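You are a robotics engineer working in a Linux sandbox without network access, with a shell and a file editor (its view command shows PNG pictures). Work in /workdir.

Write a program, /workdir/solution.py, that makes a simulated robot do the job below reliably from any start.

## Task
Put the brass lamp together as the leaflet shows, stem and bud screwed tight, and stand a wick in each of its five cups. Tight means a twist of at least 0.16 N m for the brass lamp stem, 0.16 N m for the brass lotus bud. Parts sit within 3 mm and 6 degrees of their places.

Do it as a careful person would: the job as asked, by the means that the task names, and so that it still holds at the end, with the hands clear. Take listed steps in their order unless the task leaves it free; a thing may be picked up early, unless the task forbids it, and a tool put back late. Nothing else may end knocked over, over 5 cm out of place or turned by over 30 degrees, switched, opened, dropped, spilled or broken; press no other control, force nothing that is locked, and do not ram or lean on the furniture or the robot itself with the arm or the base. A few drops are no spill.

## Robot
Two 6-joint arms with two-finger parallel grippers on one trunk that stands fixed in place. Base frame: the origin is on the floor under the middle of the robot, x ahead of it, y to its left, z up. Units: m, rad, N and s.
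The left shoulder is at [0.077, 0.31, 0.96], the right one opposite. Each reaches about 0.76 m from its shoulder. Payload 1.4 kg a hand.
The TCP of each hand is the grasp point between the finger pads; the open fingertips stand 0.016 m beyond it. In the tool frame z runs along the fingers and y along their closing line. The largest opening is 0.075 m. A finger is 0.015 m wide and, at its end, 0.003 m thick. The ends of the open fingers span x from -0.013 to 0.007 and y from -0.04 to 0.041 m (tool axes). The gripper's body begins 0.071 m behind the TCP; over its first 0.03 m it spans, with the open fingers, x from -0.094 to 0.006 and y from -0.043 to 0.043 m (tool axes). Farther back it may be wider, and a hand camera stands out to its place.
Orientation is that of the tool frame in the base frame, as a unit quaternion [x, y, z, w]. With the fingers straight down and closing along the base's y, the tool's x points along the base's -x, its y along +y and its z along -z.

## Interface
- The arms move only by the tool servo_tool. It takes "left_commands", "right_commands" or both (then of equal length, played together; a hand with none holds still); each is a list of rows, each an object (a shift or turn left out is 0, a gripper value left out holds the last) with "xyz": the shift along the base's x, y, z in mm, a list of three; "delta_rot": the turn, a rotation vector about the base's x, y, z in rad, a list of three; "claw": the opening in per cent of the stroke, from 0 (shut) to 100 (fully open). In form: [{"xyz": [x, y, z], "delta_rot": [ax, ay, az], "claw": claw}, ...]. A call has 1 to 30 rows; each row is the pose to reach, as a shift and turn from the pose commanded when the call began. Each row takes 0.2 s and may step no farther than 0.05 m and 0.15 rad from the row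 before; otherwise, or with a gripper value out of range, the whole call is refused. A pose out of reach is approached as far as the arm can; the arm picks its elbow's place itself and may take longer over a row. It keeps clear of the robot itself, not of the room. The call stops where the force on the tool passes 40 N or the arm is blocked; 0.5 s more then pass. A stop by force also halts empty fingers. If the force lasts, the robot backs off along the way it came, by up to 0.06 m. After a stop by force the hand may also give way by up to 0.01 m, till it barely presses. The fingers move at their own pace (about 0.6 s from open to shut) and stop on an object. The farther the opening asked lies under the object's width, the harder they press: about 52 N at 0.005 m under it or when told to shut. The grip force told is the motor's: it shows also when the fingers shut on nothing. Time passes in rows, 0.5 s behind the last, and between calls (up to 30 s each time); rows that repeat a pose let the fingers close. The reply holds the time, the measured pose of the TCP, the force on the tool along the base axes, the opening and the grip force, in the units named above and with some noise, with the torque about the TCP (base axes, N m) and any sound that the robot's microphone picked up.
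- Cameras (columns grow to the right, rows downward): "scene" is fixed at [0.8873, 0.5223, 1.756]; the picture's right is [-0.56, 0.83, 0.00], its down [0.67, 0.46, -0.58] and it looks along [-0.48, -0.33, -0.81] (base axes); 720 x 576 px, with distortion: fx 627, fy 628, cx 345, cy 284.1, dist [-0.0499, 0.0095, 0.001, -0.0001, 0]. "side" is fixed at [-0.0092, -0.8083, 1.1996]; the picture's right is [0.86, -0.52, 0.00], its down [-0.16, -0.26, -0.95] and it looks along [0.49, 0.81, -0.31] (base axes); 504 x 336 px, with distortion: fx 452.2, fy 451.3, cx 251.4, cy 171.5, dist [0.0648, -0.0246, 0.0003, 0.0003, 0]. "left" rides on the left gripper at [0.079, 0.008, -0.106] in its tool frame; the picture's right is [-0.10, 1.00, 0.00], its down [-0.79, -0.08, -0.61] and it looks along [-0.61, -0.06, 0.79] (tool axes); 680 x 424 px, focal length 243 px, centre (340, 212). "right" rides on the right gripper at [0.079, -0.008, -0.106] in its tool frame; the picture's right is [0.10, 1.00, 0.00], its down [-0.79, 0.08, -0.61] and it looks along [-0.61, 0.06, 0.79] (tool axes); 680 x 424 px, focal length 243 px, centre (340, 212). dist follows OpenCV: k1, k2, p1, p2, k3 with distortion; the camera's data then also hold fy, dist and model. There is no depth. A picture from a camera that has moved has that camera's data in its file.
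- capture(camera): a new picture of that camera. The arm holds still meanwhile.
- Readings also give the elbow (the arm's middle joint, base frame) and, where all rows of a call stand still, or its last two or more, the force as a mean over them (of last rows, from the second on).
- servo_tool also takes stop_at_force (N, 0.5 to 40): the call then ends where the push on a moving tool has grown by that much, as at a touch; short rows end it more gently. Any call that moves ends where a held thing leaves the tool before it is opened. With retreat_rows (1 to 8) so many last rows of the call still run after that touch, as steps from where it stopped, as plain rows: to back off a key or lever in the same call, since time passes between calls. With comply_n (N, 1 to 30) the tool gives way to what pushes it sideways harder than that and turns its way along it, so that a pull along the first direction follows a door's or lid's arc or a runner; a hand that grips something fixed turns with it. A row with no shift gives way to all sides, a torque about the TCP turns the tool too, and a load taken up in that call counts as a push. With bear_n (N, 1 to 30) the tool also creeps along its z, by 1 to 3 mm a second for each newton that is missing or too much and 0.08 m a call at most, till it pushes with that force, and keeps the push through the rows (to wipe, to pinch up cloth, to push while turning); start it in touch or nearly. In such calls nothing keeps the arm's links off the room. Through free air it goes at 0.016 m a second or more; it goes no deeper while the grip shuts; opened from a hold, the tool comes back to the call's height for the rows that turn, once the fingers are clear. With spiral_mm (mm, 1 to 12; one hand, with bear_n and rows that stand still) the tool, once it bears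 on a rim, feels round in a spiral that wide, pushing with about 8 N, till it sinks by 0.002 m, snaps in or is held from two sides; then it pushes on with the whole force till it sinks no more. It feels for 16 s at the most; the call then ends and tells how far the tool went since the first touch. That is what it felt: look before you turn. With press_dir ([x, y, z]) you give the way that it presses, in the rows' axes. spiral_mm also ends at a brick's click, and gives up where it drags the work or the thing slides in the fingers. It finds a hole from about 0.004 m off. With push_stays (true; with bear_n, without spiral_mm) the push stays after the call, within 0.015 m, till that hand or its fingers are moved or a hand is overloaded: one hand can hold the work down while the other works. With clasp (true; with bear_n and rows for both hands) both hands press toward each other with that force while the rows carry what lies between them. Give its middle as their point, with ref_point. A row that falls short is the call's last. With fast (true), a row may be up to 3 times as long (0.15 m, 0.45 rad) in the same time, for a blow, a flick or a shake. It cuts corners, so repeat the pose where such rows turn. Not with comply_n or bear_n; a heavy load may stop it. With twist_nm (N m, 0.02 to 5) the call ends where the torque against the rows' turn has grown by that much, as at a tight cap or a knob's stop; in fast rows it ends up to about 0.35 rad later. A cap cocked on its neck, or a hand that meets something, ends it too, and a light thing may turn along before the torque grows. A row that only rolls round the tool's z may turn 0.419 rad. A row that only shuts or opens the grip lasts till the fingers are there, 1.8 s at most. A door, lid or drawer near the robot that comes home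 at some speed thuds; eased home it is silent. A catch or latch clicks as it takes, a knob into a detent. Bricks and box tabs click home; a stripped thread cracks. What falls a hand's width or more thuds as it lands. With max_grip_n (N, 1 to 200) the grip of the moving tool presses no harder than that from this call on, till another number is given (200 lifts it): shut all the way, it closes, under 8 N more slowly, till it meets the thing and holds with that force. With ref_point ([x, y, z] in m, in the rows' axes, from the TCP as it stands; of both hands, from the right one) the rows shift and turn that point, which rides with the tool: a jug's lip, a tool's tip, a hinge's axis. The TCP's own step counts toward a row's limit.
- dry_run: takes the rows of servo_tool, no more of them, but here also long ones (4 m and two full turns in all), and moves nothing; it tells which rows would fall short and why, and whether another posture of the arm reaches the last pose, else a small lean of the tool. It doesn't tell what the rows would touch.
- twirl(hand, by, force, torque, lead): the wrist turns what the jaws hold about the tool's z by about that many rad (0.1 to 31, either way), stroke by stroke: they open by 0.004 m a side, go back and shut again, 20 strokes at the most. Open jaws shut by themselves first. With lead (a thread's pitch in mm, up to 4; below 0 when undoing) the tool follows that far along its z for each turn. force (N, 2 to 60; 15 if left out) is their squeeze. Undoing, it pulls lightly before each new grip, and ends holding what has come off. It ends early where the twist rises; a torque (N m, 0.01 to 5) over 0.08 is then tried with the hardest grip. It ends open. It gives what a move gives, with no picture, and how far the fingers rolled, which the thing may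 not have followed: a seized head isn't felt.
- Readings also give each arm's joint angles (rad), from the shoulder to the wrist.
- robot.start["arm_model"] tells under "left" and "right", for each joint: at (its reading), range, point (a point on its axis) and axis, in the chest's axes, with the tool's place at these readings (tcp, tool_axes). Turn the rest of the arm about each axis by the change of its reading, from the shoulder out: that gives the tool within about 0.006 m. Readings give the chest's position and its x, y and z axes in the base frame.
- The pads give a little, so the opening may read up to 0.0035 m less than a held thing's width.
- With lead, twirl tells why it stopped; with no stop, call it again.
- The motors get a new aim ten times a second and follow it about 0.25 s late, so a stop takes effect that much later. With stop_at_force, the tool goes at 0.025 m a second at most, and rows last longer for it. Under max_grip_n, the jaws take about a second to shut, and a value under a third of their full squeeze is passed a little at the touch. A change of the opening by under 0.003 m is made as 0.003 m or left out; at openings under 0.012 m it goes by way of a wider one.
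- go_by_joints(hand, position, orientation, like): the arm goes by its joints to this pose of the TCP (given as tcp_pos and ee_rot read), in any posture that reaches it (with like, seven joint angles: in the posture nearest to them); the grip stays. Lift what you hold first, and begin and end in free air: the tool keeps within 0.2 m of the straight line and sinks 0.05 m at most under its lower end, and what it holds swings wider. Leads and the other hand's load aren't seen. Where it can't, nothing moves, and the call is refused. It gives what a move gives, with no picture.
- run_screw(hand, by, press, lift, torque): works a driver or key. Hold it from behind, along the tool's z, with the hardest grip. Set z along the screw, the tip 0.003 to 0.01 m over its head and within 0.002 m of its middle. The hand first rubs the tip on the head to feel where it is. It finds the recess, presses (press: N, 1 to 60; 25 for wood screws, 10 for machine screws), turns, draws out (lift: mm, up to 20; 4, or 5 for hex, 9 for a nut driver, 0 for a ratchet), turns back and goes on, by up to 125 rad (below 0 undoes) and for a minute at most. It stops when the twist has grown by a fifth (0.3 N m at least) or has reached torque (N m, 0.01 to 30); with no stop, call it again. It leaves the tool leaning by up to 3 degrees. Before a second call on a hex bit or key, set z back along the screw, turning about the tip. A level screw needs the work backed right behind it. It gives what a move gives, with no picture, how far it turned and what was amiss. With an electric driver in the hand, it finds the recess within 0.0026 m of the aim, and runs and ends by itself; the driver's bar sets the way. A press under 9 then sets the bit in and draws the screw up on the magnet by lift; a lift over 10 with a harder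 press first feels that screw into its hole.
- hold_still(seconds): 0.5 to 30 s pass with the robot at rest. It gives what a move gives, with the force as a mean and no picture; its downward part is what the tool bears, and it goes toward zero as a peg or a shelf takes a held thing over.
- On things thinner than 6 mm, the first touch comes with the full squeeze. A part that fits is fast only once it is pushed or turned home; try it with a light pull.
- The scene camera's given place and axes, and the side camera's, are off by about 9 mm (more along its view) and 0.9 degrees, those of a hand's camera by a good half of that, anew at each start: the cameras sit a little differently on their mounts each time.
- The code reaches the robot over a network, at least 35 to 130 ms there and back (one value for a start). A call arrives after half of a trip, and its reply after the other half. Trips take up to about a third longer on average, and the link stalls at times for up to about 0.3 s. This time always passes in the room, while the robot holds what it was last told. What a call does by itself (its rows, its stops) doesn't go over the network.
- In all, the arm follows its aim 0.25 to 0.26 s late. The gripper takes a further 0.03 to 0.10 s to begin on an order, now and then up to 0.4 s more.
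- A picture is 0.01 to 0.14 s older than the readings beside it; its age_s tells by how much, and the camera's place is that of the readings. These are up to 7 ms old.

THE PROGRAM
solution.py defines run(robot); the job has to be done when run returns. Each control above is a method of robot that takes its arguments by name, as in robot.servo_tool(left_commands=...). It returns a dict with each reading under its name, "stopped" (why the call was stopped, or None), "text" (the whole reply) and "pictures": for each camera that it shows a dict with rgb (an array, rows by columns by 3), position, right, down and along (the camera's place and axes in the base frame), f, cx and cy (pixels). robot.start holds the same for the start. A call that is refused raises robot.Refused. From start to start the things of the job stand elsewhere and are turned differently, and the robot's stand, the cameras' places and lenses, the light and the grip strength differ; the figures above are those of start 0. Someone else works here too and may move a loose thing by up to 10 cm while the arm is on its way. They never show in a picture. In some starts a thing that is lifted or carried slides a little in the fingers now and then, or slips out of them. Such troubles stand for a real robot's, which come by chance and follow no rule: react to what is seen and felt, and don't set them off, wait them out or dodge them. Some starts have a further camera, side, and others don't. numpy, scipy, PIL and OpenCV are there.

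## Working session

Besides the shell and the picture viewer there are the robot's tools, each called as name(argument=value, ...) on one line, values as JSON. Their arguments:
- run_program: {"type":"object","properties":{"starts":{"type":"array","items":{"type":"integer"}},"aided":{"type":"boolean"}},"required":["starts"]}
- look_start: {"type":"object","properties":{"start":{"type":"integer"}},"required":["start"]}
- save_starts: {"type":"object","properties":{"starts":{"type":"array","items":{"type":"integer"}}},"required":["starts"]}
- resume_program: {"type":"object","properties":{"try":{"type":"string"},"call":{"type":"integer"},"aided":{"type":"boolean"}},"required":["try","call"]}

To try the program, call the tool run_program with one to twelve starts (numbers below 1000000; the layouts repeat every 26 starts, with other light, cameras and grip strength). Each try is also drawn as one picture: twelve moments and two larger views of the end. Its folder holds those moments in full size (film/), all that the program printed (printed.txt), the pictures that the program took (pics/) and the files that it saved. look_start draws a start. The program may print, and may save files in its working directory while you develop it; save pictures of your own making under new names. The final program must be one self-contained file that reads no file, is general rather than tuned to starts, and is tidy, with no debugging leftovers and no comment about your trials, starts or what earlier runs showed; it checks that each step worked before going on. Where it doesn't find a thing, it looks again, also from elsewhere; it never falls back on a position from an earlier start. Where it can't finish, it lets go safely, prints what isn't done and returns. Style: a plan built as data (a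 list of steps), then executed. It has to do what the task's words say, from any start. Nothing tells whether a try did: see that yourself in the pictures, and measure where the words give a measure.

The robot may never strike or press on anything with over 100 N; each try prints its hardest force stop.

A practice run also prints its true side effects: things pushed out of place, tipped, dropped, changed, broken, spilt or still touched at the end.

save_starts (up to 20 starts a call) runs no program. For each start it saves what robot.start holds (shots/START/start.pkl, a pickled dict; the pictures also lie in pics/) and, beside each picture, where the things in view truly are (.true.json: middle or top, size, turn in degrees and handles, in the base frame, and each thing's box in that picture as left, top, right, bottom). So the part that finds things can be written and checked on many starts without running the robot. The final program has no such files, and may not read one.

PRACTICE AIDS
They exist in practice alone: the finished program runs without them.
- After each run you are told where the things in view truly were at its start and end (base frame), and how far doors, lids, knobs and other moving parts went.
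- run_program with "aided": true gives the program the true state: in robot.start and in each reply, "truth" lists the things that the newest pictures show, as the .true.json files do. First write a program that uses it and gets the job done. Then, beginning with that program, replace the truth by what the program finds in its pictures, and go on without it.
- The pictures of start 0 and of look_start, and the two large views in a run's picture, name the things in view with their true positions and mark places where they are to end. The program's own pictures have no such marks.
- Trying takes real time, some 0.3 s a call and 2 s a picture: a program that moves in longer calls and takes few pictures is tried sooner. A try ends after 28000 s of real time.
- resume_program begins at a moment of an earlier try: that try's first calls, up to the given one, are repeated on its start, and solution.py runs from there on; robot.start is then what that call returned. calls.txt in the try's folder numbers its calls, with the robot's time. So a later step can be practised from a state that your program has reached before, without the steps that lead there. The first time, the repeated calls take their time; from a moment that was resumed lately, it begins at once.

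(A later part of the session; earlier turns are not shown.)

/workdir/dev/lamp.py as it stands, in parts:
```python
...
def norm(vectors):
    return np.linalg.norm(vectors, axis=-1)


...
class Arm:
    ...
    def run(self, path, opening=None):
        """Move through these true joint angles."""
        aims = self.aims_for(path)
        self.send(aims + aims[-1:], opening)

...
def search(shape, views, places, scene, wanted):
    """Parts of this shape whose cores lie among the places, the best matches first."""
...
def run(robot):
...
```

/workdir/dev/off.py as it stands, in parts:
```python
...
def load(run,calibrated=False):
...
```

run_program(starts=[78,79,83,84,86,90,92,93,94,102], aided=true)

```text
start 78: the program ran to its end; ended at 1917 s after 1013 calls; force stops 0; side effects: none; picture: runs/027_start78/film.png
truly, at the start (base frame, m): brass lamp foot middle [0.552, 0.174, 0.784], turned -66.0 degrees; brass drip dish middle [0.595, -0.01, 0.771], turned -90.0 degrees; five-cup lamp ring middle [0.555, -0.13, 0.772], turned -90.0 degrees; cotton wick middle [0.501, 0.054, 0.779], turned 169.0 degrees; cotton wick middle [0.456, 0.032, 0.779], turned 176.0 degrees; cotton wick middle [0.428, -0.196, 0.766], turned -43.0 degrees; cotton wick middle [0.455, -0.261, 0.766], turned -61.0 degrees; cotton wick middle [0.551, -0.237, 0.779], turned -89.0 degrees; brass lamp stem middle [0.625, -0.21, 0.827], turned -90.0 degrees; brass lotus bud middle [0.47, -0.123, 0.777], turned -165.0 degrees; lamp leaflet middle [0.549, 0.515, 0.883], turned -85.0 degrees; lamp parts board middle [0.555, -0.095, 0.762], turned -90.0 degrees; sponge middle [0.5, -0.59, 0.766]; small potted plant middle [0.773, -0.164, 0.825], turned -90.0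 degrees
truly, at the end (base frame, m): brass lamp foot middle [0.546, 0.177, 0.784], turned -79.0 degrees; brass drip dish middle [0.545, 0.177, 0.799], turned -89.0 degrees; five-cup lamp ring middle [0.542, 0.177, 0.914], turned -76.0 degrees; cotton wick middle [0.52, 0.218, 0.924], turned -167.0 degrees; cotton wick middle [0.556, 0.203, 0.802], turned 158.0 degrees; cotton wick middle [0.544, 0.134, 0.924], turned -56.0 degrees; cotton wick middle [0.503, 0.168, 0.924], turned 102.0 degrees; cotton wick middle [0.581, 0.204, 0.804], turned -38.0 degrees; brass lamp stem middle [0.546, 0.177, 0.869], turned 12.0 degrees; brass lotus bud middle [0.546, 0.177, 0.948], turned -147.0 degrees; lamp leaflet middle [0.549, 0.515, 0.883], turned -85.0 degrees; lamp parts board middle [0.555, -0.095, 0.762], turned -90.0 degrees; clay dancer figurine middle [0.741, 0.387, 0.823], turned 2.0 degrees; yellow sari doll middle [0.792, 0.051, 0.841], turned 90.0 degrees
truly, parts that move: carousel switch turns from 0 (shut) to 24 (open) degrees: -0 at the start, -0 to -0 on the way, -0 at the end; lights switch turns from 0 (shut) to 24 (open) degrees: 24 at the start, 24 to 24 on the way, 24 at the end; umbrella switch turns from 0 (shut) to 24 (open) degrees: -0 at the start, -0 to -0 on the way, -0 at the end; swing switch turns from 0 (shut) to 24 (open) degrees: -0 at the start, -0 to -0 on the way, -0 at the end; rose-frocked doll rider turns from -70 (shut) to 70 (open) degrees: -0 at the start, -0 to -0 on the way, -0 at the end; blue-frocked doll rider turns from -70 (shut) to 70 (open) degrees: -0 at the start, -0 to -0 on the way, -0 at the end; speed dial turns from 0 (shut) to 120 (open) degrees: 60 at the start, 60 to 60 on the way, 60 at the end; canopy tassel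 turns from -60 (shut) to 60 (open) degrees: 0 at the start, 0 to 0 on the way, 0 at the end
stand the stem on the foot: test drop of the stem
put the ring on the stem: test drop of the ring
stand the bud on the stem: the bud has been moved
stand wick 2 in a cup: test drop of the wick
stand wick 2 in a cup: the wick is out of reach
stand wick 3 in a cup: test drop of the wick
stand wick 3 in a cup: the wick is out of reach
stand wick 4 in a cup: the wick is out of reach
stand wick 4 in a cup: the wick is out of reach
stand wick 4 in a cup: the wick is out of reach
stand wick 4 in a cup: the wick is out of reach
stand wick 4 in a cup: the wick is out of reach
stand wick 4 in a cup: the wick is out of reach
stand wick 4 in a cup: the wick is out of reach
stand wick 4 in a cup: the wick has been moved
stand wick 4 in a cup: the wick has been moved
stand wick 4 in a cup: the wick is out of reach
stand wick 4 in a cup: the wick is out of reach
stand wick 4 in a cup: the wick is out of reach
stand wick 4 in a cup: the wick is out of reach
stand wick 4 in a cup: the wick is out of reach
stand wick 4 in a cup: the wick is no longer there
stand wick 4 in a cup: the wick is out of reach
FAILED stand wick 4 in a cup

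start 79: the program ran to its end; ended at 1714 s after 866 calls; force stops 0; side effects: none; picture: runs/027_start79/film.png
truly, at the start (base frame, m): brass lamp foot middle [0.459, 0.229, 0.784], turned -135.0 degrees; brass drip dish middle [0.445, 0.04, 0.771], turned -90.0 degrees; five-cup lamp ring middle [0.406, -0.08, 0.772], turned -90.0 degrees; cotton wick middle [0.338, 0.105, 0.779], turned 17.0 degrees; cotton wick middle [0.291, 0.124, 0.766], turned 138.0 degrees; cotton wick middle [0.401, -0.219, 0.756], turned 12.0 degrees; cotton wick middle [0.362, -0.001, 0.779], turned 75.0 degrees; cotton wick middle [0.276, -0.171, 0.766], turned 171.0 degrees; brass lamp stem middle [0.475, -0.16, 0.827], turned -90.0 degrees; brass lotus bud middle [0.496, -0.1, 0.777], turned -88.0 degrees; sponge middle [0.35, -0.54, 0.766]; lamp parts board middle [0.405, -0.045, 0.762], turned -90.0 degrees; yellow sari doll middle [0.642, 0.101, 0.841], turned 90.0 degrees; lights switch middle [0.625, -0.426, 0.802], turned to 24.0 degrees (shut 0.0, open 24.0); speed dial middle [0.625, -0.493, 0.813], turned to 60.0 degrees (shut 0.0, open 120.0); carousel switch middle [0.624, -0.379, 0.802], turned to -0.0 degrees (shut 0.0, open 24.0)
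truly, at the end (base frame, m): brass lamp foot middle [0.459, 0.229, 0.784], turned -137.0 degrees; brass drip dish middle [0.46, 0.229, 0.799], turned 10.0 degrees; five-cup lamp ring middle [0.46, 0.224, 0.914], turned 14.0 degrees; cotton wick middle [0.506, 0.226, 0.924], turned -9.0 degrees; cotton wick middle [0.403, 0.299, 0.756], turned -149.0 degrees; cotton wick middle [0.469, 0.185, 0.924], turned 64.0 degrees; cotton wick middle [0.421, 0.205, 0.924], turned 106.0 degrees; cotton wick middle [0.423, 0.259, 0.924], turned -140.0 degrees; brass lamp stem middle [0.459, 0.229, 0.869], turned -85.0 degrees; brass lotus bud middle [0.459, 0.229, 0.948], turned -114.0 degrees; lamp parts board middle [0.405, -0.045, 0.762], turned -90.0 degrees; yellow sari doll middle [0.642, 0.101, 0.841], turned 90.0 degrees; clay dancer figurine middle [0.591, 0.437, 0.823], turned 2.0 degrees; sponge middle [0.35, -0.54, 0.766]; lamp leaflet middle [0.384, 0.595, 0.883], turned -85.0 degrees
truly, parts that move: lights switch turns from 0 (shut) to 24 (open) degrees: 24 at the start, 24 to 24 on the way, 24 at the end; speed dial turns from 0 (shut) to 120 (open) degrees: 60 at the start, 60 to 60 on the way, 60 at the end; carousel switch turns from 0 (shut) to 24 (open) degrees: -0 at the start, -0 to -0 on the way, -0 at the end; umbrella switch turns from 0 (shut) to 24 (open) degrees: -0 at the start, -0 to -0 on the way, -0 at the end; blue-frocked doll rider turns from -70 (shut) to 70 (open) degrees: -0 at the start, -0 to -0 on the way, -0 at the end; rose-frocked doll rider turns from -70 (shut) to 70 (open) degrees: -0 at the start, -0 to -0 on the way, -0 at the end; swing switch turns from 0 (shut) to 24 (open) degrees: -0 at the start, -0 to -0 on the way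, -0 at the end; canopy tassel turns from -60 (shut) to 60 (open) degrees: 0 at the start, 0 to 0 on the way, 0 at the end
put the dish on the foot: test drop of the dish
stand the stem on the foot: test drop of the stem
stand the stem on the foot: there is no free path
put the ring on the stem: the ring isn't between the fingers
put the ring on the stem: the ring has been moved
stand the bud on the stem: test drop of the bud
stand wick 4 in a cup: test drop of the wick
stand wick 4 in a cup: test drop of the wick
stand wick 5 in a cup: test drop of the wick
stand wick 5 in a cup: the wick is no longer there
stand wick 5 in a cup: there is no view of the wick
stand wick 5 in a cup: there is no view of the wick
stand wick 5 in a cup: there is no view of the wick
stand wick 5 in a cup: there is no view of the wick
stand wick 5 in a cup: there is no view of the wick
stand wick 5 in a cup: there is no view of the wick
stand wick 5 in a cup: there is no view of the wick
stand wick 5 in a cup: there is no view of the wick
stand wick 5 in a cup: there is no view of the wick
stand wick 5 in a cup: there is no view of the wick
stand wick 5 in a cup: there is no view of the wick
stand wick 5 in a cup: there is no view of the wick
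stand wick 5 in a cup: there is no view of the wick
stand wick 5 in a cup: there is no view of the wick
FAILED stand wick 5 in a cup

start 83: the program ran to its end; ended at 1690 s after 805 calls; force stops 0; side effects: none; picture: runs/027_start83/film.png
truly, at the start (base frame, m): brass lamp foot middle [0.385, 0.302, 0.784], turned -128.0 degrees; brass drip dish middle [0.462, 0.134, 0.771], turned 102.0 degrees; five-cup lamp ring middle [0.409, -0.014, 0.772], turned -93.0 degrees; cotton wick middle [0.304, 0.139, 0.779], turned -101.0 degrees; cotton wick middle [0.31, 0.004, 0.779], turned -156.0 degrees; cotton wick middle [0.314, 0.078, 0.779], turned -150.0 degrees; cotton wick middle [0.502, -0.137, 0.779], turned -8.0 degrees; cotton wick middle [0.497, 0.009, 0.779], turned 44.0 degrees; brass lamp stem middle [0.474, -0.097, 0.827], turned -93.0 degrees; brass lotus bud middle [0.38, -0.118, 0.777], turned -7.0 degrees; lamp parts board middle [0.411, 0.021, 0.762], turned -93.0 degrees; small potted plant middle [0.623, -0.064, 0.825], turned -90.0 degrees; swing switch middle [0.624, -0.235, 0.802], turned to -0.0 degrees (shut 0.0, open 24.0); umbrella switch middle [0.624, -0.282, 0.802], turned to -0.0 degrees (shut 0.0, open 24.0); yellow sari doll middle [0.642, 0.151, 0.841], turned 90.0 degrees; carousel switch middle [0.624, -0.329, 0.802], turned to -0.0 degrees (shut 0.0, open 24.0)
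truly, at the end (base frame, m): brass lamp foot middle [0.379, 0.304, 0.784], turned -140.0 degrees; brass drip dish middle [0.379, 0.303, 0.799], turned 127.0 degrees; five-cup lamp ring middle [0.374, 0.303, 0.914], turned -71.0 degrees; cotton wick middle [0.363, 0.43, 0.759], turned -179.0 degrees; cotton wick middle [0.38, 0.259, 0.924], turned -116.0 degrees; cotton wick middle [0.423, 0.291, 0.924], turned -107.0 degrees; cotton wick middle [0.336, 0.29, 0.924], turned 25.0 degrees; cotton wick middle [0.352, 0.341, 0.924], turned 120.0 degrees; brass lamp stem middle [0.379, 0.304, 0.869], turned -89.0 degrees; brass lotus bud middle [0.379, 0.304, 0.948], turned -154.0 degrees; lamp parts board middle [0.411, 0.021, 0.762], turned -93.0 degrees; yellow sari doll middle [0.642, 0.151, 0.841], turned 90.0 degrees; clay dancer figurine middle [0.591, 0.487, 0.823], turned 2.0 degrees; sponge middle [0.35, -0.49, 0.766]; lamp leaflet middle [0.397, 0.632, 0.883], turned -90.0 degrees
truly, parts that move: swing switch turns from 0 (shut) to 24 (open) degrees: -0 at the start, -0 to -0 on the way, -0 at the end; umbrella switch turns from 0 (shut) to 24 (open) degrees: -0 at the start, -0 to -0 on the way, -0 at the end; carousel switch turns from 0 (shut) to 24 (open) degrees: -0 at the start, -0 to -0 on the way, -0 at the end; blue-frocked doll rider turns from -70 (shut) to 70 (open) degrees: -0 at the start, -0 to -0 on the way, -0 at the end; rose-frocked doll rider turns from -70 (shut) to 70 (open) degrees: -0 at the start, -0 to -0 on the way, -0 at the end; speed dial turns from 0 (shut) to 120 (open) degrees: 60 at the start, 60 to 60 on the way, 60 at the end; lights switch turns from 0 (shut) to 24 (open) degrees: 24 at the start, 24 to 24 on the way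, 24 at the end; canopy tassel turns from -60 (shut) to 60 (open) degrees: 0 at the start, 0 to 0 on the way, 0 at the end
stand the bud on the stem: test drop of the bud
stand wick 5 in a cup: test drop of the wick
stand wick 5 in a cup: the wick has been moved
stand wick 5 in a cup: the wick isn't between the fingers
stand wick 5 in a cup: the wick is no longer there
stand wick 5 in a cup: the wick has been moved
stand wick 5 in a cup: the wick has been moved
stand wick 5 in a cup: the wick is no longer there
stand wick 5 in a cup: the wick is no longer there
stand wick 5 in a cup: there is no view of the wick
stand wick 5 in a cup: there is no view of the wick
stand wick 5 in a cup: there is no view of the wick
stand wick 5 in a cup: there is no view of the wick
stand wick 5 in a cup: the wick has been moved
stand wick 5 in a cup: the wick has been moved
stand wick 5 in a cup: the arm was stopped: row 7 (row 7: the arm would meet the robot's body; short by 0.003 m and 0.052 rad)
stand wick 5 in a cup: the wick is no longer there
FAILED stand wick 5 in a cup

start 84: the program ran to its end; ended at 1922 s after 991 calls; force stops 0; side effects: none; picture: runs/027_start84/film.png
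truly, at the start (base frame, m): brass lamp foot middle [0.532, 0.199, 0.784], turned 24.0 degrees; brass drip dish middle [0.545, -0.027, 0.771], turned -93.0 degrees; five-cup lamp ring middle [0.5, -0.144, 0.772], turned -93.0 degrees; cotton wick middle [0.632, -0.13, 0.761], turned 132.0 degrees; cotton wick middle [0.399, -0.228, 0.779], turned -6.0 degrees; cotton wick middle [0.461, -0.004, 0.779], turned 93.0 degrees; cotton wick middle [0.44, -0.034, 0.779], turned -29.0 degrees; cotton wick middle [0.631, -0.17, 0.76], turned 82.0 degrees; brass lamp stem middle [0.565, -0.228, 0.827], turned -93.0 degrees; brass lotus bud middle [0.517, -0.24, 0.777], turned -85.0 degrees; lamp parts board middle [0.501, -0.109, 0.762], turned -93.0 degrees
truly, at the end (base frame, m): brass lamp foot middle [0.53, 0.199, 0.784], turned 20.0 degrees; brass drip dish middle [0.53, 0.199, 0.799], turned -78.0 degrees; five-cup lamp ring middle [0.527, 0.198, 0.914], turned -58.0 degrees; cotton wick middle [0.543, 0.156, 0.924], turned -153.0 degrees; cotton wick middle [0.492, 0.176, 0.924], turned 36.0 degrees; cotton wick middle [0.576, 0.195, 0.924], turned 116.0 degrees; cotton wick middle [0.549, 0.198, 0.801], turned 23.0 degrees; cotton wick middle [0.495, 0.231, 0.924], turned 52.0 degrees; brass lamp stem middle [0.53, 0.199, 0.869], turned 108.0 degrees; brass lotus bud middle [0.53, 0.199, 0.948], turned -152.0 degrees; clay dancer figurine middle [0.691, 0.387, 0.823], turned 2.0 degrees; yellow sari doll middle [0.742, 0.051, 0.841], turned 90.0 degrees; lamp leaflet middle [0.491, 0.548, 0.883], turned -92.0 degrees; blue-frocked doll rider middle [0.906, 0.109, 0.868], turned to -0.0 degrees (shut -70.0, open 70.0); sponge middle [0.45, -0.59, 0.766];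 lamp parts board middle [0.499, -0.11, 0.762], turned -93.0 degrees
truly, parts that move: lights switch turns from 0 (shut) to 24 (open) degrees: 24 at the start, 24 to 24 on the way, 24 at the end; carousel switch turns from 0 (shut) to 24 (open) degrees: -0 at the start, -0 to -0 on the way, -0 at the end; speed dial turns from 0 (shut) to 120 (open) degrees: 60 at the start, 60 to 60 on the way, 60 at the end; umbrella switch turns from 0 (shut) to 24 (open) degrees: -0 at the start, -0 to -0 on the way, -0 at the end; swing switch turns from 0 (shut) to 24 (open) degrees: -0 at the start, -0 to -0 on the way, -0 at the end; rose-frocked doll rider turns from -70 (shut) to 70 (open) degrees: -0 at the start, -0 to -0 on the way, -0 at the end; blue-frocked doll rider turns from -70 (shut) to 70 (open) degrees: -0 at the start, -0 to -0 on the way, -0 at the end; umbrella ride canopy turns from 0 (shut) to 360 (open) degrees: -0 at the start, -0 to -0 on the way, -0 at the end
stand the stem on the foot: test drop of the stem
stand the bud on the stem: test drop of the bud
stand wick 1 in a cup: the wick doesn't go down
stand wick 1 in a cup: the wick doesn't go down
stand wick 4 in a cup: test drop of the wick
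stand wick 4 in a cup: the wick is out of reach
stand wick 5 in a cup: the wick is out of reach
stand wick 5 in a cup: the wick is out of reach
stand wick 5 in a cup: the wick is out of reach
stand wick 5 in a cup: the wick is out of reach
stand wick 5 in a cup: the wick is out of reach
stand wick 5 in a cup: the wick is out of reach
stand wick 5 in a cup: the wick is out of reach
stand wick 5 in a cup: the wick is out of reach
stand wick 5 in a cup: the wick is out of reach
stand wick 5 in a cup: the wick is out of reach
stand wick 5 in a cup: the wick is out of reach
stand wick 5 in a cup: the wick has been moved
stand wick 5 in a cup: the wick is out of reach
stand wick 5 in a cup: the wick is out of reach
stand wick 5 in a cup: the wick is out of reach
stand wick 5 in a cup: the wick has been moved
FAILED stand wick 5 in a cup

start 86: the program ran to its end; ended at 7663 s after 1663 calls; force stops 0; side effects: none; picture: runs/027_start86/film.png
truly, at the start (base frame, m): brass lamp foot middle [0.419, 0.18, 0.784], turned 116.0 degrees; brass drip dish middle [0.445, -0.01, 0.771], turned -90.0 degrees; five-cup lamp ring middle [0.405, -0.13, 0.772], turned -90.0 degrees; cotton wick middle [0.374, -0.24, 0.779], turned -162.0 degrees; cotton wick middle [0.493, -0.134, 0.779], turned -36.0 degrees; cotton wick middle [0.344, -0.02, 0.779], turned -144.0 degrees; cotton wick middle [0.525, -0.041, 0.768], turned -89.0 degrees; cotton wick middle [0.265, -0.141, 0.756], turned 91.0 degrees; brass lamp stem middle [0.475, -0.21, 0.827], turned -90.0 degrees; brass lotus bud middle [0.413, -0.226, 0.777], turned 22.0 degrees; lamp parts board middle [0.405, -0.095, 0.762], turned -90.0 degrees; small potted plant middle [0.623, -0.164,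 0.825], turned -90.0 degrees; yellow sari doll middle [0.642, 0.051, 0.841], turned 90.0 degrees; swing switch middle [0.624, -0.335, 0.802], turned to -0.0 degrees (shut 0.0, open 24.0); umbrella switch middle [0.624, -0.382, 0.802], turned to -0.0 degrees (shut 0.0, open 24.0); clay dancer figurine middle [0.591, 0.387, 0.823], turned 2.0 degrees
truly, at the end (base frame, m): brass lamp foot middle [0.419, 0.18, 0.784], turned 116.0 degrees; brass drip dish middle [0.419, 0.179, 0.799], turned -20.0 degrees; five-cup lamp ring middle [0.459, 0.113, 0.784], turned 111.0 degrees; cotton wick middle [0.374, -0.24, 0.779], turned -162.0 degrees; cotton wick middle [0.493, -0.134, 0.779], turned -36.0 degrees; cotton wick middle [0.344, -0.02, 0.779], turned -144.0 degrees; cotton wick middle [0.525, -0.041, 0.768], turned -89.0 degrees; cotton wick middle [0.265, -0.141, 0.756], turned 91.0 degrees; brass lamp stem middle [0.419, 0.18, 0.869], turned -86.0 degrees; brass lotus bud middle [0.413, -0.226, 0.777], turned 22.0 degrees; lamp parts board middle [0.405, -0.095, 0.762], turned -90.0 degrees; sponge middle [0.35, -0.59, 0.766]; swing switch middle [0.624, -0.335, 0.802], turned to -0.0 degrees (shut 0.0, open 24.0); umbrella switch middle [0.624, -0.382, 0.802], turned to -0.0 degrees (shut 0.0, open 24.0); small potted plant middle [0.623, -0.164, 0.825], turned -90.0 degrees; carousel switch middle [0.624, -0.429, 0.802], turned to -0.0 degrees (shut 0.0, open 24.0)
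truly, parts that move: swing switch turns from 0 (shut) to 24 (open) degrees: -0 at the start, -0 to -0 on the way, -0 at the end; umbrella switch turns from 0 (shut) to 24 (open) degrees: -0 at the start, -0 to -0 on the way, -0 at the end; blue-frocked doll rider turns from -70 (shut) to 70 (open) degrees: -0 at the start, -0 to -0 on the way, -0 at the end; rose-frocked doll rider turns from -70 (shut) to 70 (open) degrees: -0 at the start, -0 to -0 on the way, -0 at the end; lights switch turns from 0 (shut) to 24 (open) degrees: 24 at the start, 24 to 24 on the way, 24 at the end; carousel switch turns from 0 (shut) to 24 (open) degrees: -0 at the start, -0 to -0 on the way, -0 at the end; speed dial turns from 0 (shut) to 120 (open) degrees: 60 at the start, 60 to 60 on the way, 60 at the end; canopy tassel turns from -60 (shut) to 60 (open) degrees: 0 at the start, 0 to 0 on the way, 0 at the end
put the dish on the foot: test drop of the dish
put the dish on the foot: the dish wasn't found
put the ring on the stem: test drop of the ring
put the ring on the stem: the ring wasn't found
put the ring on the stem: the ring wasn't found
put the ring on the stem: the ring wasn't found
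put the ring on the stem: the ring wasn't found
put the ring on the stem: the ring wasn't found
put the ring on the stem: the ring wasn't found
put the ring on the stem: the ring wasn't found
put the ring on the stem: the ring wasn't found
put the ring on the stem: the ring wasn't found
put the ring on the stem: the ring wasn't found
put the ring on the stem: the ring wasn't found
put the ring on the stem: the ring wasn't found
put the ring on the stem: the ring wasn't found
put the ring on the stem: the ring wasn't found
put the ring on the stem: the ring wasn't found
FAILED put the ring on the stem

start 90: the program ran to its end; ended at 5157 s after 1228 calls; force stops 0; side effects: none; picture: runs/027_start90/film.png
truly, at the start (base frame, m): brass lamp foot middle [0.533, 0.133, 0.784], turned 172.0 degrees; brass drip dish middle [0.582, -0.044, 0.771], turned 90.0 degrees; five-cup lamp ring middle [0.48, -0.273, 0.772], turned 80.0 degrees; cotton wick middle [0.361, -0.122, 0.756], turned 74.0 degrees; cotton wick middle [0.475, -0.097, 0.779], turned 89.0 degrees; cotton wick middle [0.615, -0.265, 0.779], turned -164.0 degrees; cotton wick middle [0.377, -0.013, 0.766], turned 11.0 degrees; cotton wick middle [0.61, -0.212, 0.779], turned -3.0 degrees; brass lamp stem middle [0.575, -0.26, 0.827], turned -90.0 degrees; brass lotus bud middle [0.386, -0.253, 0.777], turned 75.0 degrees; lamp parts board middle [0.505, -0.145, 0.762], turned -90.0 degrees; small potted plant middle [0.723, -0.214, 0.825], turned -90.0 degrees
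truly, at the end (base frame, m): brass lamp foot middle [0.533, 0.133, 0.784], turned 171.0 degrees; brass drip dish middle [0.533, 0.132, 0.799], turned 103.0 degrees; five-cup lamp ring middle [0.553, 0.042, 0.794], turned 97.0 degrees; cotton wick middle [0.361, -0.122, 0.756], turned 74.0 degrees; cotton wick middle [0.475, -0.097, 0.779], turned 89.0 degrees; cotton wick middle [0.615, -0.265, 0.779], turned -164.0 degrees; cotton wick middle [0.377, -0.013, 0.766], turned 11.0 degrees; cotton wick middle [0.61, -0.212, 0.779], turned -3.0 degrees; brass lamp stem middle [0.533, 0.133, 0.869], turned -74.0 degrees; brass lotus bud middle [0.386, -0.253, 0.777], turned 75.0 degrees; sponge middle [0.45, -0.64, 0.766]; lamp parts board middle [0.505, -0.145, 0.762], turned -90.0 degrees; swing switch middle [0.724, -0.385, 0.802], turned to -0.0 degrees (shut 0.0, open 24.0); umbrella switch middle [0.724, -0.432, 0.802], turned to -0.0 degrees (shut 0.0, open 24.0); small potted plant middle [0.723, -0.214, 0.825], turned -90.0 degrees; carousel switch middle [0.724, -0.479, 0.802], turned to -0.0 degrees (shut 0.0, open 24.0)
truly, parts that move: carousel switch turns from 0 (shut) to 24 (open) degrees: -0 at the start, -0 to -0 on the way, -0 at the end; umbrella switch turns from 0 (shut) to 24 (open) degrees: -0 at the start, -0 to -0 on the way, -0 at the end; lights switch turns from 0 (shut) to 24 (open) degrees: 24 at the start, 24 to 24 on the way, 24 at the end; swing switch turns from 0 (shut) to 24 (open) degrees: -0 at the start, -0 to -0 on the way, -0 at the end; rose-frocked doll rider turns from -70 (shut) to 70 (open) degrees: -0 at the start, -0 to -0 on the way, -0 at the end; canopy tassel turns from -60 (shut) to 60 (open) degrees: 0 at the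 start, 0 to 0 on the way, 0 at the end; blue-frocked doll rider turns from -70 (shut) to 70 (open) degrees: -0 at the start, -0 to -0 on the way, -0 at the end; speed dial turns from 0 (shut) to 120 (open) degrees: 60 at the start, 60 to 60 on the way, 60 at the end
put the ring on the stem: test drop of the ring
put the ring on the stem: the ring wasn't found
put the ring on the stem: the ring wasn't found
put the ring on the stem: the ring wasn't found
put the ring on the stem: the ring is no longer there
put the ring on the stem: the ring wasn't found
put the ring on the stem: there is no view of the ring
put the ring on the stem: there is no view of the ring
put the ring on the stem: the ring is no longer there
put the ring on the stem: the ring wasn't found
put the ring on the stem: the ring wasn't found
put the ring on the stem: the ring wasn't found
put the ring on the stem: there is no view of the ring
put the ring on the stem: the ring is no longer there
put the ring on the stem: the ring wasn't found
put the ring on the stem: the ring wasn't found
FAILED put the ring on the stem

start 92: the program ran to its end; ended at 2701 s after 1309 calls; force stops 0; side effects: none; picture: runs/027_start92/film.png
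truly, at the start (base frame, m): brass lamp foot middle [0.534, 0.289, 0.784], turned 163.0 degrees; brass drip dish middle [0.548, 0.085, 0.771], turned -88.0 degrees; five-cup lamp ring middle [0.513, -0.037, 0.772], turned -88.0 degrees; cotton wick middle [0.449, 0.085, 0.779], turned 56.0 degrees; cotton wick middle [0.451, 0.14, 0.779], turned 62.0 degrees; cotton wick middle [0.648, -0.015, 0.762], turned 97.0 degrees; cotton wick middle [0.558, 0.173, 0.766], turned -70.0 degrees; cotton wick middle [0.416, 0.068, 0.779], turned -8.0 degrees; brass lamp stem middle [0.586, -0.114, 0.827], turned -88.0 degrees; brass lotus bud middle [0.43, -0.141, 0.777], turned 45.0 degrees; sponge middle [0.45, -0.49, 0.766]; lamp parts board middle [0.511, -0.002, 0.762], turned -88.0 degrees; yellow sari doll middle [0.742, 0.151, 0.841], turned 90.0 degrees
truly, at the end (base frame, m): brass lamp foot middle [0.534, 0.289, 0.784], turned 163.0 degrees; brass drip dish middle [0.435, 0.347, 0.757], turned -51.0 degrees; five-cup lamp ring middle [0.513, -0.037, 0.772], turned -88.0 degrees; cotton wick middle [0.449, 0.085, 0.779], turned 56.0 degrees; cotton wick middle [0.451, 0.14, 0.779], turned 62.0 degrees; cotton wick middle [0.648, -0.015, 0.762], turned 97.0 degrees; cotton wick middle [0.558, 0.173, 0.766], turned -70.0 degrees; cotton wick middle [0.416, 0.068, 0.779], turned -8.0 degrees; brass lamp stem middle [0.586, -0.114, 0.827], turned -88.0 degrees; brass lotus bud middle [0.43, -0.141, 0.777], turned 45.0 degrees; swing switch middle [0.724, -0.235, 0.802], turned to -0.0 degrees (shut 0.0, open 24.0); umbrella switch middle [0.724, -0.282, 0.802], turned to -0.0 degrees (shut 0.0, open 24.0); carousel switch middle [0.724, -0.329, 0.802], turned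 to -0.0 degrees (shut 0.0, open 24.0); small potted plant middle [0.723, -0.064, 0.825], turned -90.0 degrees; lights switch middle [0.725, -0.376, 0.802], turned to 24.0 degrees (shut 0.0, open 24.0); speed dial middle [0.725, -0.443, 0.813], turned to 60.0 degrees (shut 0.0, open 120.0)
truly, parts that move: swing switch turns from 0 (shut) to 24 (open) degrees: -0 at the start, -0 to -0 on the way, -0 at the end; speed dial turns from 0 (shut) to 120 (open) degrees: 60 at the start, 60 to 60 on the way, 60 at the end; lights switch turns from 0 (shut) to 24 (open) degrees: 24 at the start, 24 to 24 on the way, 24 at the end; carousel switch turns from 0 (shut) to 24 (open) degrees: -0 at the start, -0 to -0 on the way, -0 at the end; umbrella switch turns from 0 (shut) to 24 (open) degrees: -0 at the start, -0 to -0 on the way, -0 at the end; rose-frocked doll rider turns from -70 (shut) to 70 (open) degrees: -0 at the start, -0 to -0 on the way, -0 at the end; blue-frocked doll rider turns from -70 (shut) to 70 (open) degrees: -0 at the start, -0 to -0 on the way, -0 at the end; canopy tassel turns from -60 (shut) to 60 (open) degrees: 0 at the start, 0 to 0 on the way, 0 at the end
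put the dish on the foot: test drop of the dish
put the dish on the foot: the dish wasn't found
put the dish on the foot: the dish wasn't found
put the dish on the foot: the dish wasn't found
put the dish on the foot: the dish wasn't found
put the dish on the foot: the dish wasn't found
put the dish on the foot: the dish wasn't found
put the dish on the foot: the dish wasn't found
put the dish on the foot: the dish wasn't found
put the dish on the foot: the dish wasn't found
put the dish on the foot: the dish wasn't found
put the dish on the foot: the dish wasn't found
put the dish on the foot: the dish wasn't found
put the dish on the foot: the dish wasn't found
put the dish on the foot: the dish wasn't found
put the dish on the foot: the dish wasn't found
FAILED put the dish on the foot

start 93: the program ran to its end; ended at 1358 s after 817 calls; force stops 0; side effects: none; picture: runs/027_start93/film.png
truly, at the start (base frame, m): brass lamp foot middle [0.557, 0.216, 0.784], turned 31.0 degrees; brass drip dish middle [0.528, 0.022, 0.771], turned -167.0 degrees; five-cup lamp ring middle [0.505, -0.13, 0.772], turned -90.0 degrees; cotton wick middle [0.411, 0.0, 0.779], turned 67.0 degrees; cotton wick middle [0.402, -0.128, 0.779], turned 161.0 degrees; cotton wick middle [0.626, -0.093, 0.769], turned 92.0 degrees; cotton wick middle [0.44, -0.227, 0.779], turned 179.0 degrees; cotton wick middle [0.38, -0.085, 0.766], turned 41.0 degrees; brass lamp stem middle [0.575, -0.21, 0.827], turned -90.0 degrees; brass lotus bud middle [0.407, -0.172, 0.777], turned -83.0 degrees; lamp parts board middle [0.505, -0.095, 0.762], turned -90.0 degrees
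truly, at the end (base frame, m): brass lamp foot middle [0.553, 0.218, 0.784], turned 18.0 degrees; brass drip dish middle [0.553, 0.219, 0.799], turned -155.0 degrees; five-cup lamp ring middle [0.55, 0.216, 0.914], turned -60.0 degrees; cotton wick middle [0.572, 0.261, 0.924], turned 156.0 degrees; cotton wick middle [0.514, 0.195, 0.924], turned -158.0 degrees; cotton wick middle [0.519, 0.25, 0.924], turned 158.0 degrees; cotton wick middle [0.565, 0.173, 0.924], turned -149.0 degrees; cotton wick middle [0.6, 0.214, 0.924], turned 34.0 degrees; brass lamp stem middle [0.553, 0.218, 0.869], turned 75.0 degrees; brass lotus bud middle [0.553, 0.218, 0.948], turned -108.0 degrees; lamp leaflet middle [0.484, 0.546, 0.883], turned -91.0 degrees; sponge middle [0.45, -0.59, 0.766]
truly, parts that move: lights switch turns from 0 (shut) to 24 (open) degrees: 24 at the start, 24 to 24 on the way, 24 at the end; speed dial turns from 0 (shut) to 120 (open) degrees: 60 at the start, 60 to 60 on the way, 60 at the end; carousel switch turns from 0 (shut) to 24 (open) degrees: -0 at the start, -0 to -0 on the way, -0 at the end; umbrella switch turns from 0 (shut) to 24 (open) degrees: -0 at the start, -0 to -0 on the way, -0 at the end; swing switch turns from 0 (shut) to 24 (open) degrees: -0 at the start, -0 to -0 on the way, -0 at the end; rose-frocked doll rider turns from -70 (shut) to 70 (open) degrees: -0 at the start, -0 to -0 on the way, -0 at the end; blue-frocked doll rider turns from -70 (shut) to 70 (open) degrees: -0 at the start, -0 to -0 on the way, -0 at the end; canopy tassel turns from -60 (shut) to 60 (open) degrees: 0 at the start, 0 to 0 on the way, 0 at the end
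stand the stem on the foot: test drop of the stem
stand the bud on the stem: test drop of the bud

start 94: the program ran to its end; ended at 1449 s after 690 calls; force stops 0; side effects: none; picture: runs/027_start94/film.png
truly, at the start (base frame, m): brass lamp foot middle [0.394, 0.179, 0.784], turned -13.0 degrees; brass drip dish middle [0.422, 0.015, 0.771], turned -79.0 degrees; five-cup lamp ring middle [0.404, -0.135, 0.772], turned -89.0 degrees; cotton wick middle [0.512, -0.128, 0.779], turned 29.0 degrees; cotton wick middle [0.386, -0.278, 0.757], turned 173.0 degrees; cotton wick middle [0.277, -0.143, 0.766], turned 111.0 degrees; cotton wick middle [0.262, -0.072, 0.756], turned -104.0 degrees; cotton wick middle [0.525, 0.013, 0.766], turned 73.0 degrees; brass lamp stem middle [0.475, -0.213, 0.827], turned -89.0 degrees; brass lotus bud middle [0.331, -0.243, 0.777], turned -94.0 degrees; lamp parts board middle [0.402, -0.1, 0.762], turned -89.0 degrees; small potted plant middle [0.623, -0.164, 0.825], turned -90.0 degrees; yellow sari doll middle [0.642, 0.051, 0.841], turned 90.0 degrees; swing switch middle [0.624, -0.335, 0.802], turned to -0.0 degrees (shut 0.0, open 24.0)
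truly, at the end (base frame, m): brass lamp foot middle [0.393, 0.18, 0.784], turned -16.0 degrees; brass drip dish middle [0.393, 0.179, 0.799], turned -44.0 degrees; five-cup lamp ring middle [0.395, 0.176, 0.914], turned 13.0 degrees; cotton wick middle [0.44, 0.177, 0.924], turned 76.0 degrees; cotton wick middle [0.359, 0.209, 0.924], turned 15.0 degrees; cotton wick middle [0.404, 0.135, 0.924], turned -98.0 degrees; cotton wick middle [0.355, 0.157, 0.924], turned 92.0 degrees; cotton wick middle [0.41, 0.221, 0.924], turned 133.0 degrees; brass lamp stem middle [0.393, 0.18, 0.869], turned -89.0 degrees; brass lotus bud middle [0.393, 0.18, 0.948], turned -151.0 degrees; lamp leaflet middle [0.398, 0.537, 0.883], turned -96.0 degrees; sponge middle [0.35, -0.59, 0.766]
truly, parts that move: swing switch turns from 0 (shut) to 24 (open) degrees: -0 at the start, -0 to -0 on the way, -0 at the end; blue-frocked doll rider turns from -70 (shut) to 70 (open) degrees: -0 at the start, -0 to -0 on the way, -0 at the end; rose-frocked doll rider turns from -70 (shut) to 70 (open) degrees: -0 at the start, -0 to -0 on the way, -0 at the end; lights switch turns from 0 (shut) to 24 (open) degrees: 24 at the start, 24 to 24 on the way, 24 at the end; speed dial turns from 0 (shut) to 120 (open) degrees: 60 at the start, 60 to 60 on the way, 60 at the end; carousel switch turns from 0 (shut) to 24 (open) degrees: -0 at the start, -0 to -0 on the way, -0 at the end; umbrella switch turns from 0 (shut) to 24 (open) degrees: -0 at the start, -0 to -0 on the way, -0 at the end; canopy tassel turns from -60 (shut) to 60 (open) degrees: 0 at the start, 0 to 0 on the way, 0 at the end
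put the ring on the stem: test drop of the ring
stand the bud on the stem: the bud has been moved
stand wick 2 in a cup: test drop of the wick
stand wick 2 in a cup: test drop of the wick

start 102: the program ran to its end; ended at 4513 s after 1463 calls; force stops 0; side effects: none; picture: runs/027_start102/film.png
truly, at the start (base frame, m): brass lamp foot middle [0.459, 0.173, 0.784], turned 67.0 degrees; brass drip dish middle [0.499, -0.001, 0.771], turned -90.0 degrees; five-cup lamp ring middle [0.46, -0.121, 0.772], turned -90.0 degrees; cotton wick middle [0.334, -0.167, 0.766], turned 81.0 degrees; cotton wick middle [0.389, 0.061, 0.779], turned 65.0 degrees; cotton wick middle [0.396, -0.269, 0.756], turned 172.0 degrees; cotton wick middle [0.535, -0.249, 0.766], turned 48.0 degrees; cotton wick middle [0.604, -0.207, 0.762], turned 93.0 degrees; brass lamp stem middle [0.529, -0.201, 0.827], turned -90.0 degrees; brass lotus bud middle [0.468, -0.233, 0.777], turned -168.0 degrees; sponge middle [0.4, -0.59, 0.766]; lamp parts board middle [0.459, -0.086, 0.762], turned -90.0 degrees; lamp leaflet middle [0.465, 0.48, 0.883], turned -88.0 degrees; yellow sari doll middle [0.692, 0.051, 0.841], turned 90.0 degrees
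truly, at the end (base frame, m): brass lamp foot middle [0.459, 0.173, 0.784], turned 67.0 degrees; brass drip dish middle [0.459, 0.173, 0.799], turned -88.0 degrees; five-cup lamp ring middle [0.459, -0.121, 0.772], turned -90.0 degrees; cotton wick middle [0.334, -0.167, 0.766], turned 81.0 degrees; cotton wick middle [0.389, 0.061, 0.779], turned 65.0 degrees; cotton wick middle [0.396, -0.269, 0.756], turned 172.0 degrees; cotton wick middle [0.535, -0.249, 0.766], turned 48.0 degrees; cotton wick middle [0.604, -0.207, 0.762], turned 93.0 degrees; brass lamp stem middle [0.581, -0.028, 0.775], turned -51.0 degrees; brass lotus bud middle [0.468, -0.233, 0.777], turned -168.0 degrees; lamp leaflet middle [0.465, 0.48, 0.883], turned -88.0 degrees; sponge middle [0.4, -0.59, 0.766]; clay dancer figurine middle [0.641, 0.387, 0.823], turned 2.0 degrees
truly, parts that move: rose-frocked doll rider turns from -70 (shut) to 70 (open) degrees: -0 at the start, -0 to -0 on the way, -0 at the end; blue-frocked doll rider turns from -70 (shut) to 70 (open) degrees: -0 at the start, -0 to -0 on the way, -0 at the end; lights switch turns from 0 (shut) to 24 (open) degrees: 24 at the start, 24 to 24 on the way, 24 at the end; carousel switch turns from 0 (shut) to 24 (open) degrees: -0 at the start, -0 to -0 on the way, -0 at the end; speed dial turns from 0 (shut) to 120 (open) degrees: 60 at the start, 60 to 60 on the way, 60 at the end; umbrella switch turns from 0 (shut) to 24 (open) degrees: -0 at the start, -0 to -0 on the way, -0 at the end; swing switch turns from 0 (shut) to 24 (open) degrees: -0 at the start, -0 to -0 on the way, -0 at the end; canopy tassel turns from -60 (shut) to 60 (open) degrees: 0 at the start, 0 to 0 on the way, 0 at the end
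stand the stem on the foot: test drop of the stem
stand the stem on the foot: the stem is no longer there
stand the stem on the foot: the stem wasn't found
stand the stem on the foot: the stem wasn't found
stand the stem on the foot: the stem wasn't found
stand the stem on the foot: the stem wasn't found
stand the stem on the foot: the stem wasn't found
stand the stem on the foot: the stem wasn't found
stand the stem on the foot: the stem wasn't found
stand the stem on the foot: the stem wasn't found
stand the stem on the foot: the stem wasn't found
stand the stem on the foot: the stem wasn't found
stand the stem on the foot: the stem wasn't found
stand the stem on the foot: the stem wasn't found
stand the stem on the foot: the stem is no longer there
stand the stem on the foot: the stem wasn't found
FAILED stand the stem on the foot
```

```bash
cd /workdir/dev; cat > inj.py <<'EOF'
from off import *
import re
KEY={'dish':'drip dish','stem':'lamp stem','ring':'lamp ring','bud':'lotus bud','wick':'cotton wick'}
for f in sorted(glob.glob(f'/workdir/runs/{sys.argv[1]}*/out.txt')):
    t=open(f).read();run=f.split('/')[3];L=pickle.load(open(f.replace('out.txt','log.pkl'),'rb'));C=L['calls']
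    foot=[x['centre'] for c in C[:40] for x in c[2].get('truth') or [] if 'foot' in x['name']][-1]
    for m in re.finditer(r"\[(\d+)\] INJECT (\w+) (\[[^\]]*\]) (tilt \d+)",t):
        c,n=int(m[1]),m[2];old=[x['centre'] for k in C[:c] for x in k[2].get('truth') or [] if KEY[n] in x['name']];new=None
        for j,k in enumerate(C[c+2:c+150]):
            for x in k[2].get('truth') or []:
                if KEY[n] in x['name'] and min(norm(np.subtract(x['centre'],o)) for o in old)>.004 and not new: new=(x['centre'],x['tilt'])
            if new: break
        g=re.search(r"\[(\d+)\] gripped "+n,t[m.end():]);v=next((i for i,e in enumerate(L['views']) if e['call']>c),None)
        print(run[4:],c,'v%s'%v,n,'from',np.array(eval(','.join(m[3][1:-1].split()))).round(2),m[4],'-> ',new,'rel foot',new and np.subtract(new[0],foot)[:2],'next grip +%s'%(g and int(g[1])-c))
    del L,C
EOF
export OMP_NUM_THREADS=1; python inj.py 027
```

```text
start102 81 v29 stem from [0.5  0.02 0.84] tilt 22 ->  None rel foot None next grip +None
start78 86 v30 stem from [0.5  0.12 0.85] tilt 21 ->  ([0.484, 0.021, 0.815], 90) rel foot [-0.068 -0.153] next grip +26
start78 286 v83 ring from [ 0.57 -0.13  0.82] tilt 3 ->  ([0.532, 0.121, 0.927], 35) rel foot [-0.02  -0.053] next grip +23
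start78 729 v206 wick from [0.59 0.18 0.96] tilt 23 ->  ([0.427, -0.197, 0.805], 1) rel foot [-0.125 -0.371] next grip +28
start78 790 v222 wick from [0.57 0.21 0.99] tilt 53 ->  ([0.505, 0.054, 0.82], 0) rel foot [-0.047 -0.12 ] next grip +27
start79 51 v20 dish from [0.42 0.2  0.83] tilt 43 ->  ([0.427, 0.168, 0.81], 19) rel foot [-0.032 -0.061] next grip +18
start79 103 v35 stem from [0.39 0.26 0.82] tilt 35 ->  ([0.359, 0.155, 0.764], 90) rel foot [-0.1   -0.074] next grip +19
start79 331 v98 bud from [ 0.32 -0.09  0.82] tilt 91 ->  ([0.405, -0.1, 0.816], 87) rel foot [-0.054 -0.329] next grip +25
start79 653 v191 wick from [0.43 0.22 1.01] tilt 25 ->  ([0.426, 0.145, 0.794], 100) rel foot [-0.033 -0.084] next grip +21
start79 680 v197 wick from [ 0.31 -0.01  0.79] tilt 90 ->  ([0.514, 0.221, 0.952], 25) rel foot [ 0.055 -0.008] next grip +18
start79 734 v211 wick from [0.42 0.28 0.96] tilt 25 ->  None rel foot None next grip +None
start83 236 v70 bud from [0.42 0.12 0.86] tilt 49 ->  ([0.418, 0.095, 0.817], 96) rel foot [ 0.033 -0.207] next grip +21
start83 582 v161 wick from [0.42 0.36 0.96] tilt 33 ->  None rel foot None next grip +36
start84 84 v29 stem from [ 0.56 -0.04  0.84] tilt 18 ->  ([0.557, -0.017, 0.777], 90) rel foot [ 0.025 -0.216] next grip +23
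start84 286 v85 bud from [0.58 0.07 0.91] tilt 35 ->  ([0.586, 0.071, 0.813], 113) rel foot [ 0.054 -0.128] next grip +30
start84 759 v215 wick from [0.56 0.2  0.95] tilt 11 ->  ([0.46, -0.003, 0.818], 1) rel foot [-0.072 -0.202] next grip +34
start86 52 v20 dish from [0.44 0.1  0.84] tilt 24 ->  ([0.449, 0.064, 0.809], 17) rel foot [ 0.03  -0.116] next grip +114
start86 328 v111 ring from [0.43 0.18 0.96] tilt 14 ->  None rel foot None next grip +None
start90 264 v82 ring from [0.55 0.06 0.92] tilt 29 ->  None rel foot None next grip +None
start92 54 v21 dish from [0.48 0.31 0.85] tilt 51 ->  None rel foot None next grip +None
start93 86 v31 stem from [0.53 0.19 0.86] tilt 2 ->  ([0.406, 0.091, 0.802], 90) rel foot [-0.151 -0.125] next grip +45
start93 339 v109 bud from [0.58 0.18 0.95] tilt 34 ->  ([0.609, 0.156, 0.763], 87) rel foot [ 0.052 -0.06 ] next grip +26
start94 218 v69 ring from [0.44 0.14 0.93] tilt 25 ->  ([0.482, 0.104, 0.799], 0) rel foot [ 0.088 -0.075] next grip +21
start94 525 v148 wick from [ 0.3  -0.01  0.81] tilt 90 ->  ([0.452, 0.176, 0.966], 19) rel foot [ 0.058 -0.003] next grip +23
start94 552 v153 wick from [0.44 0.18 0.95] tilt 16 ->  ([0.43, 0.179, 0.956], 67) rel foot [0.036 0.   ] next grip +25
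```

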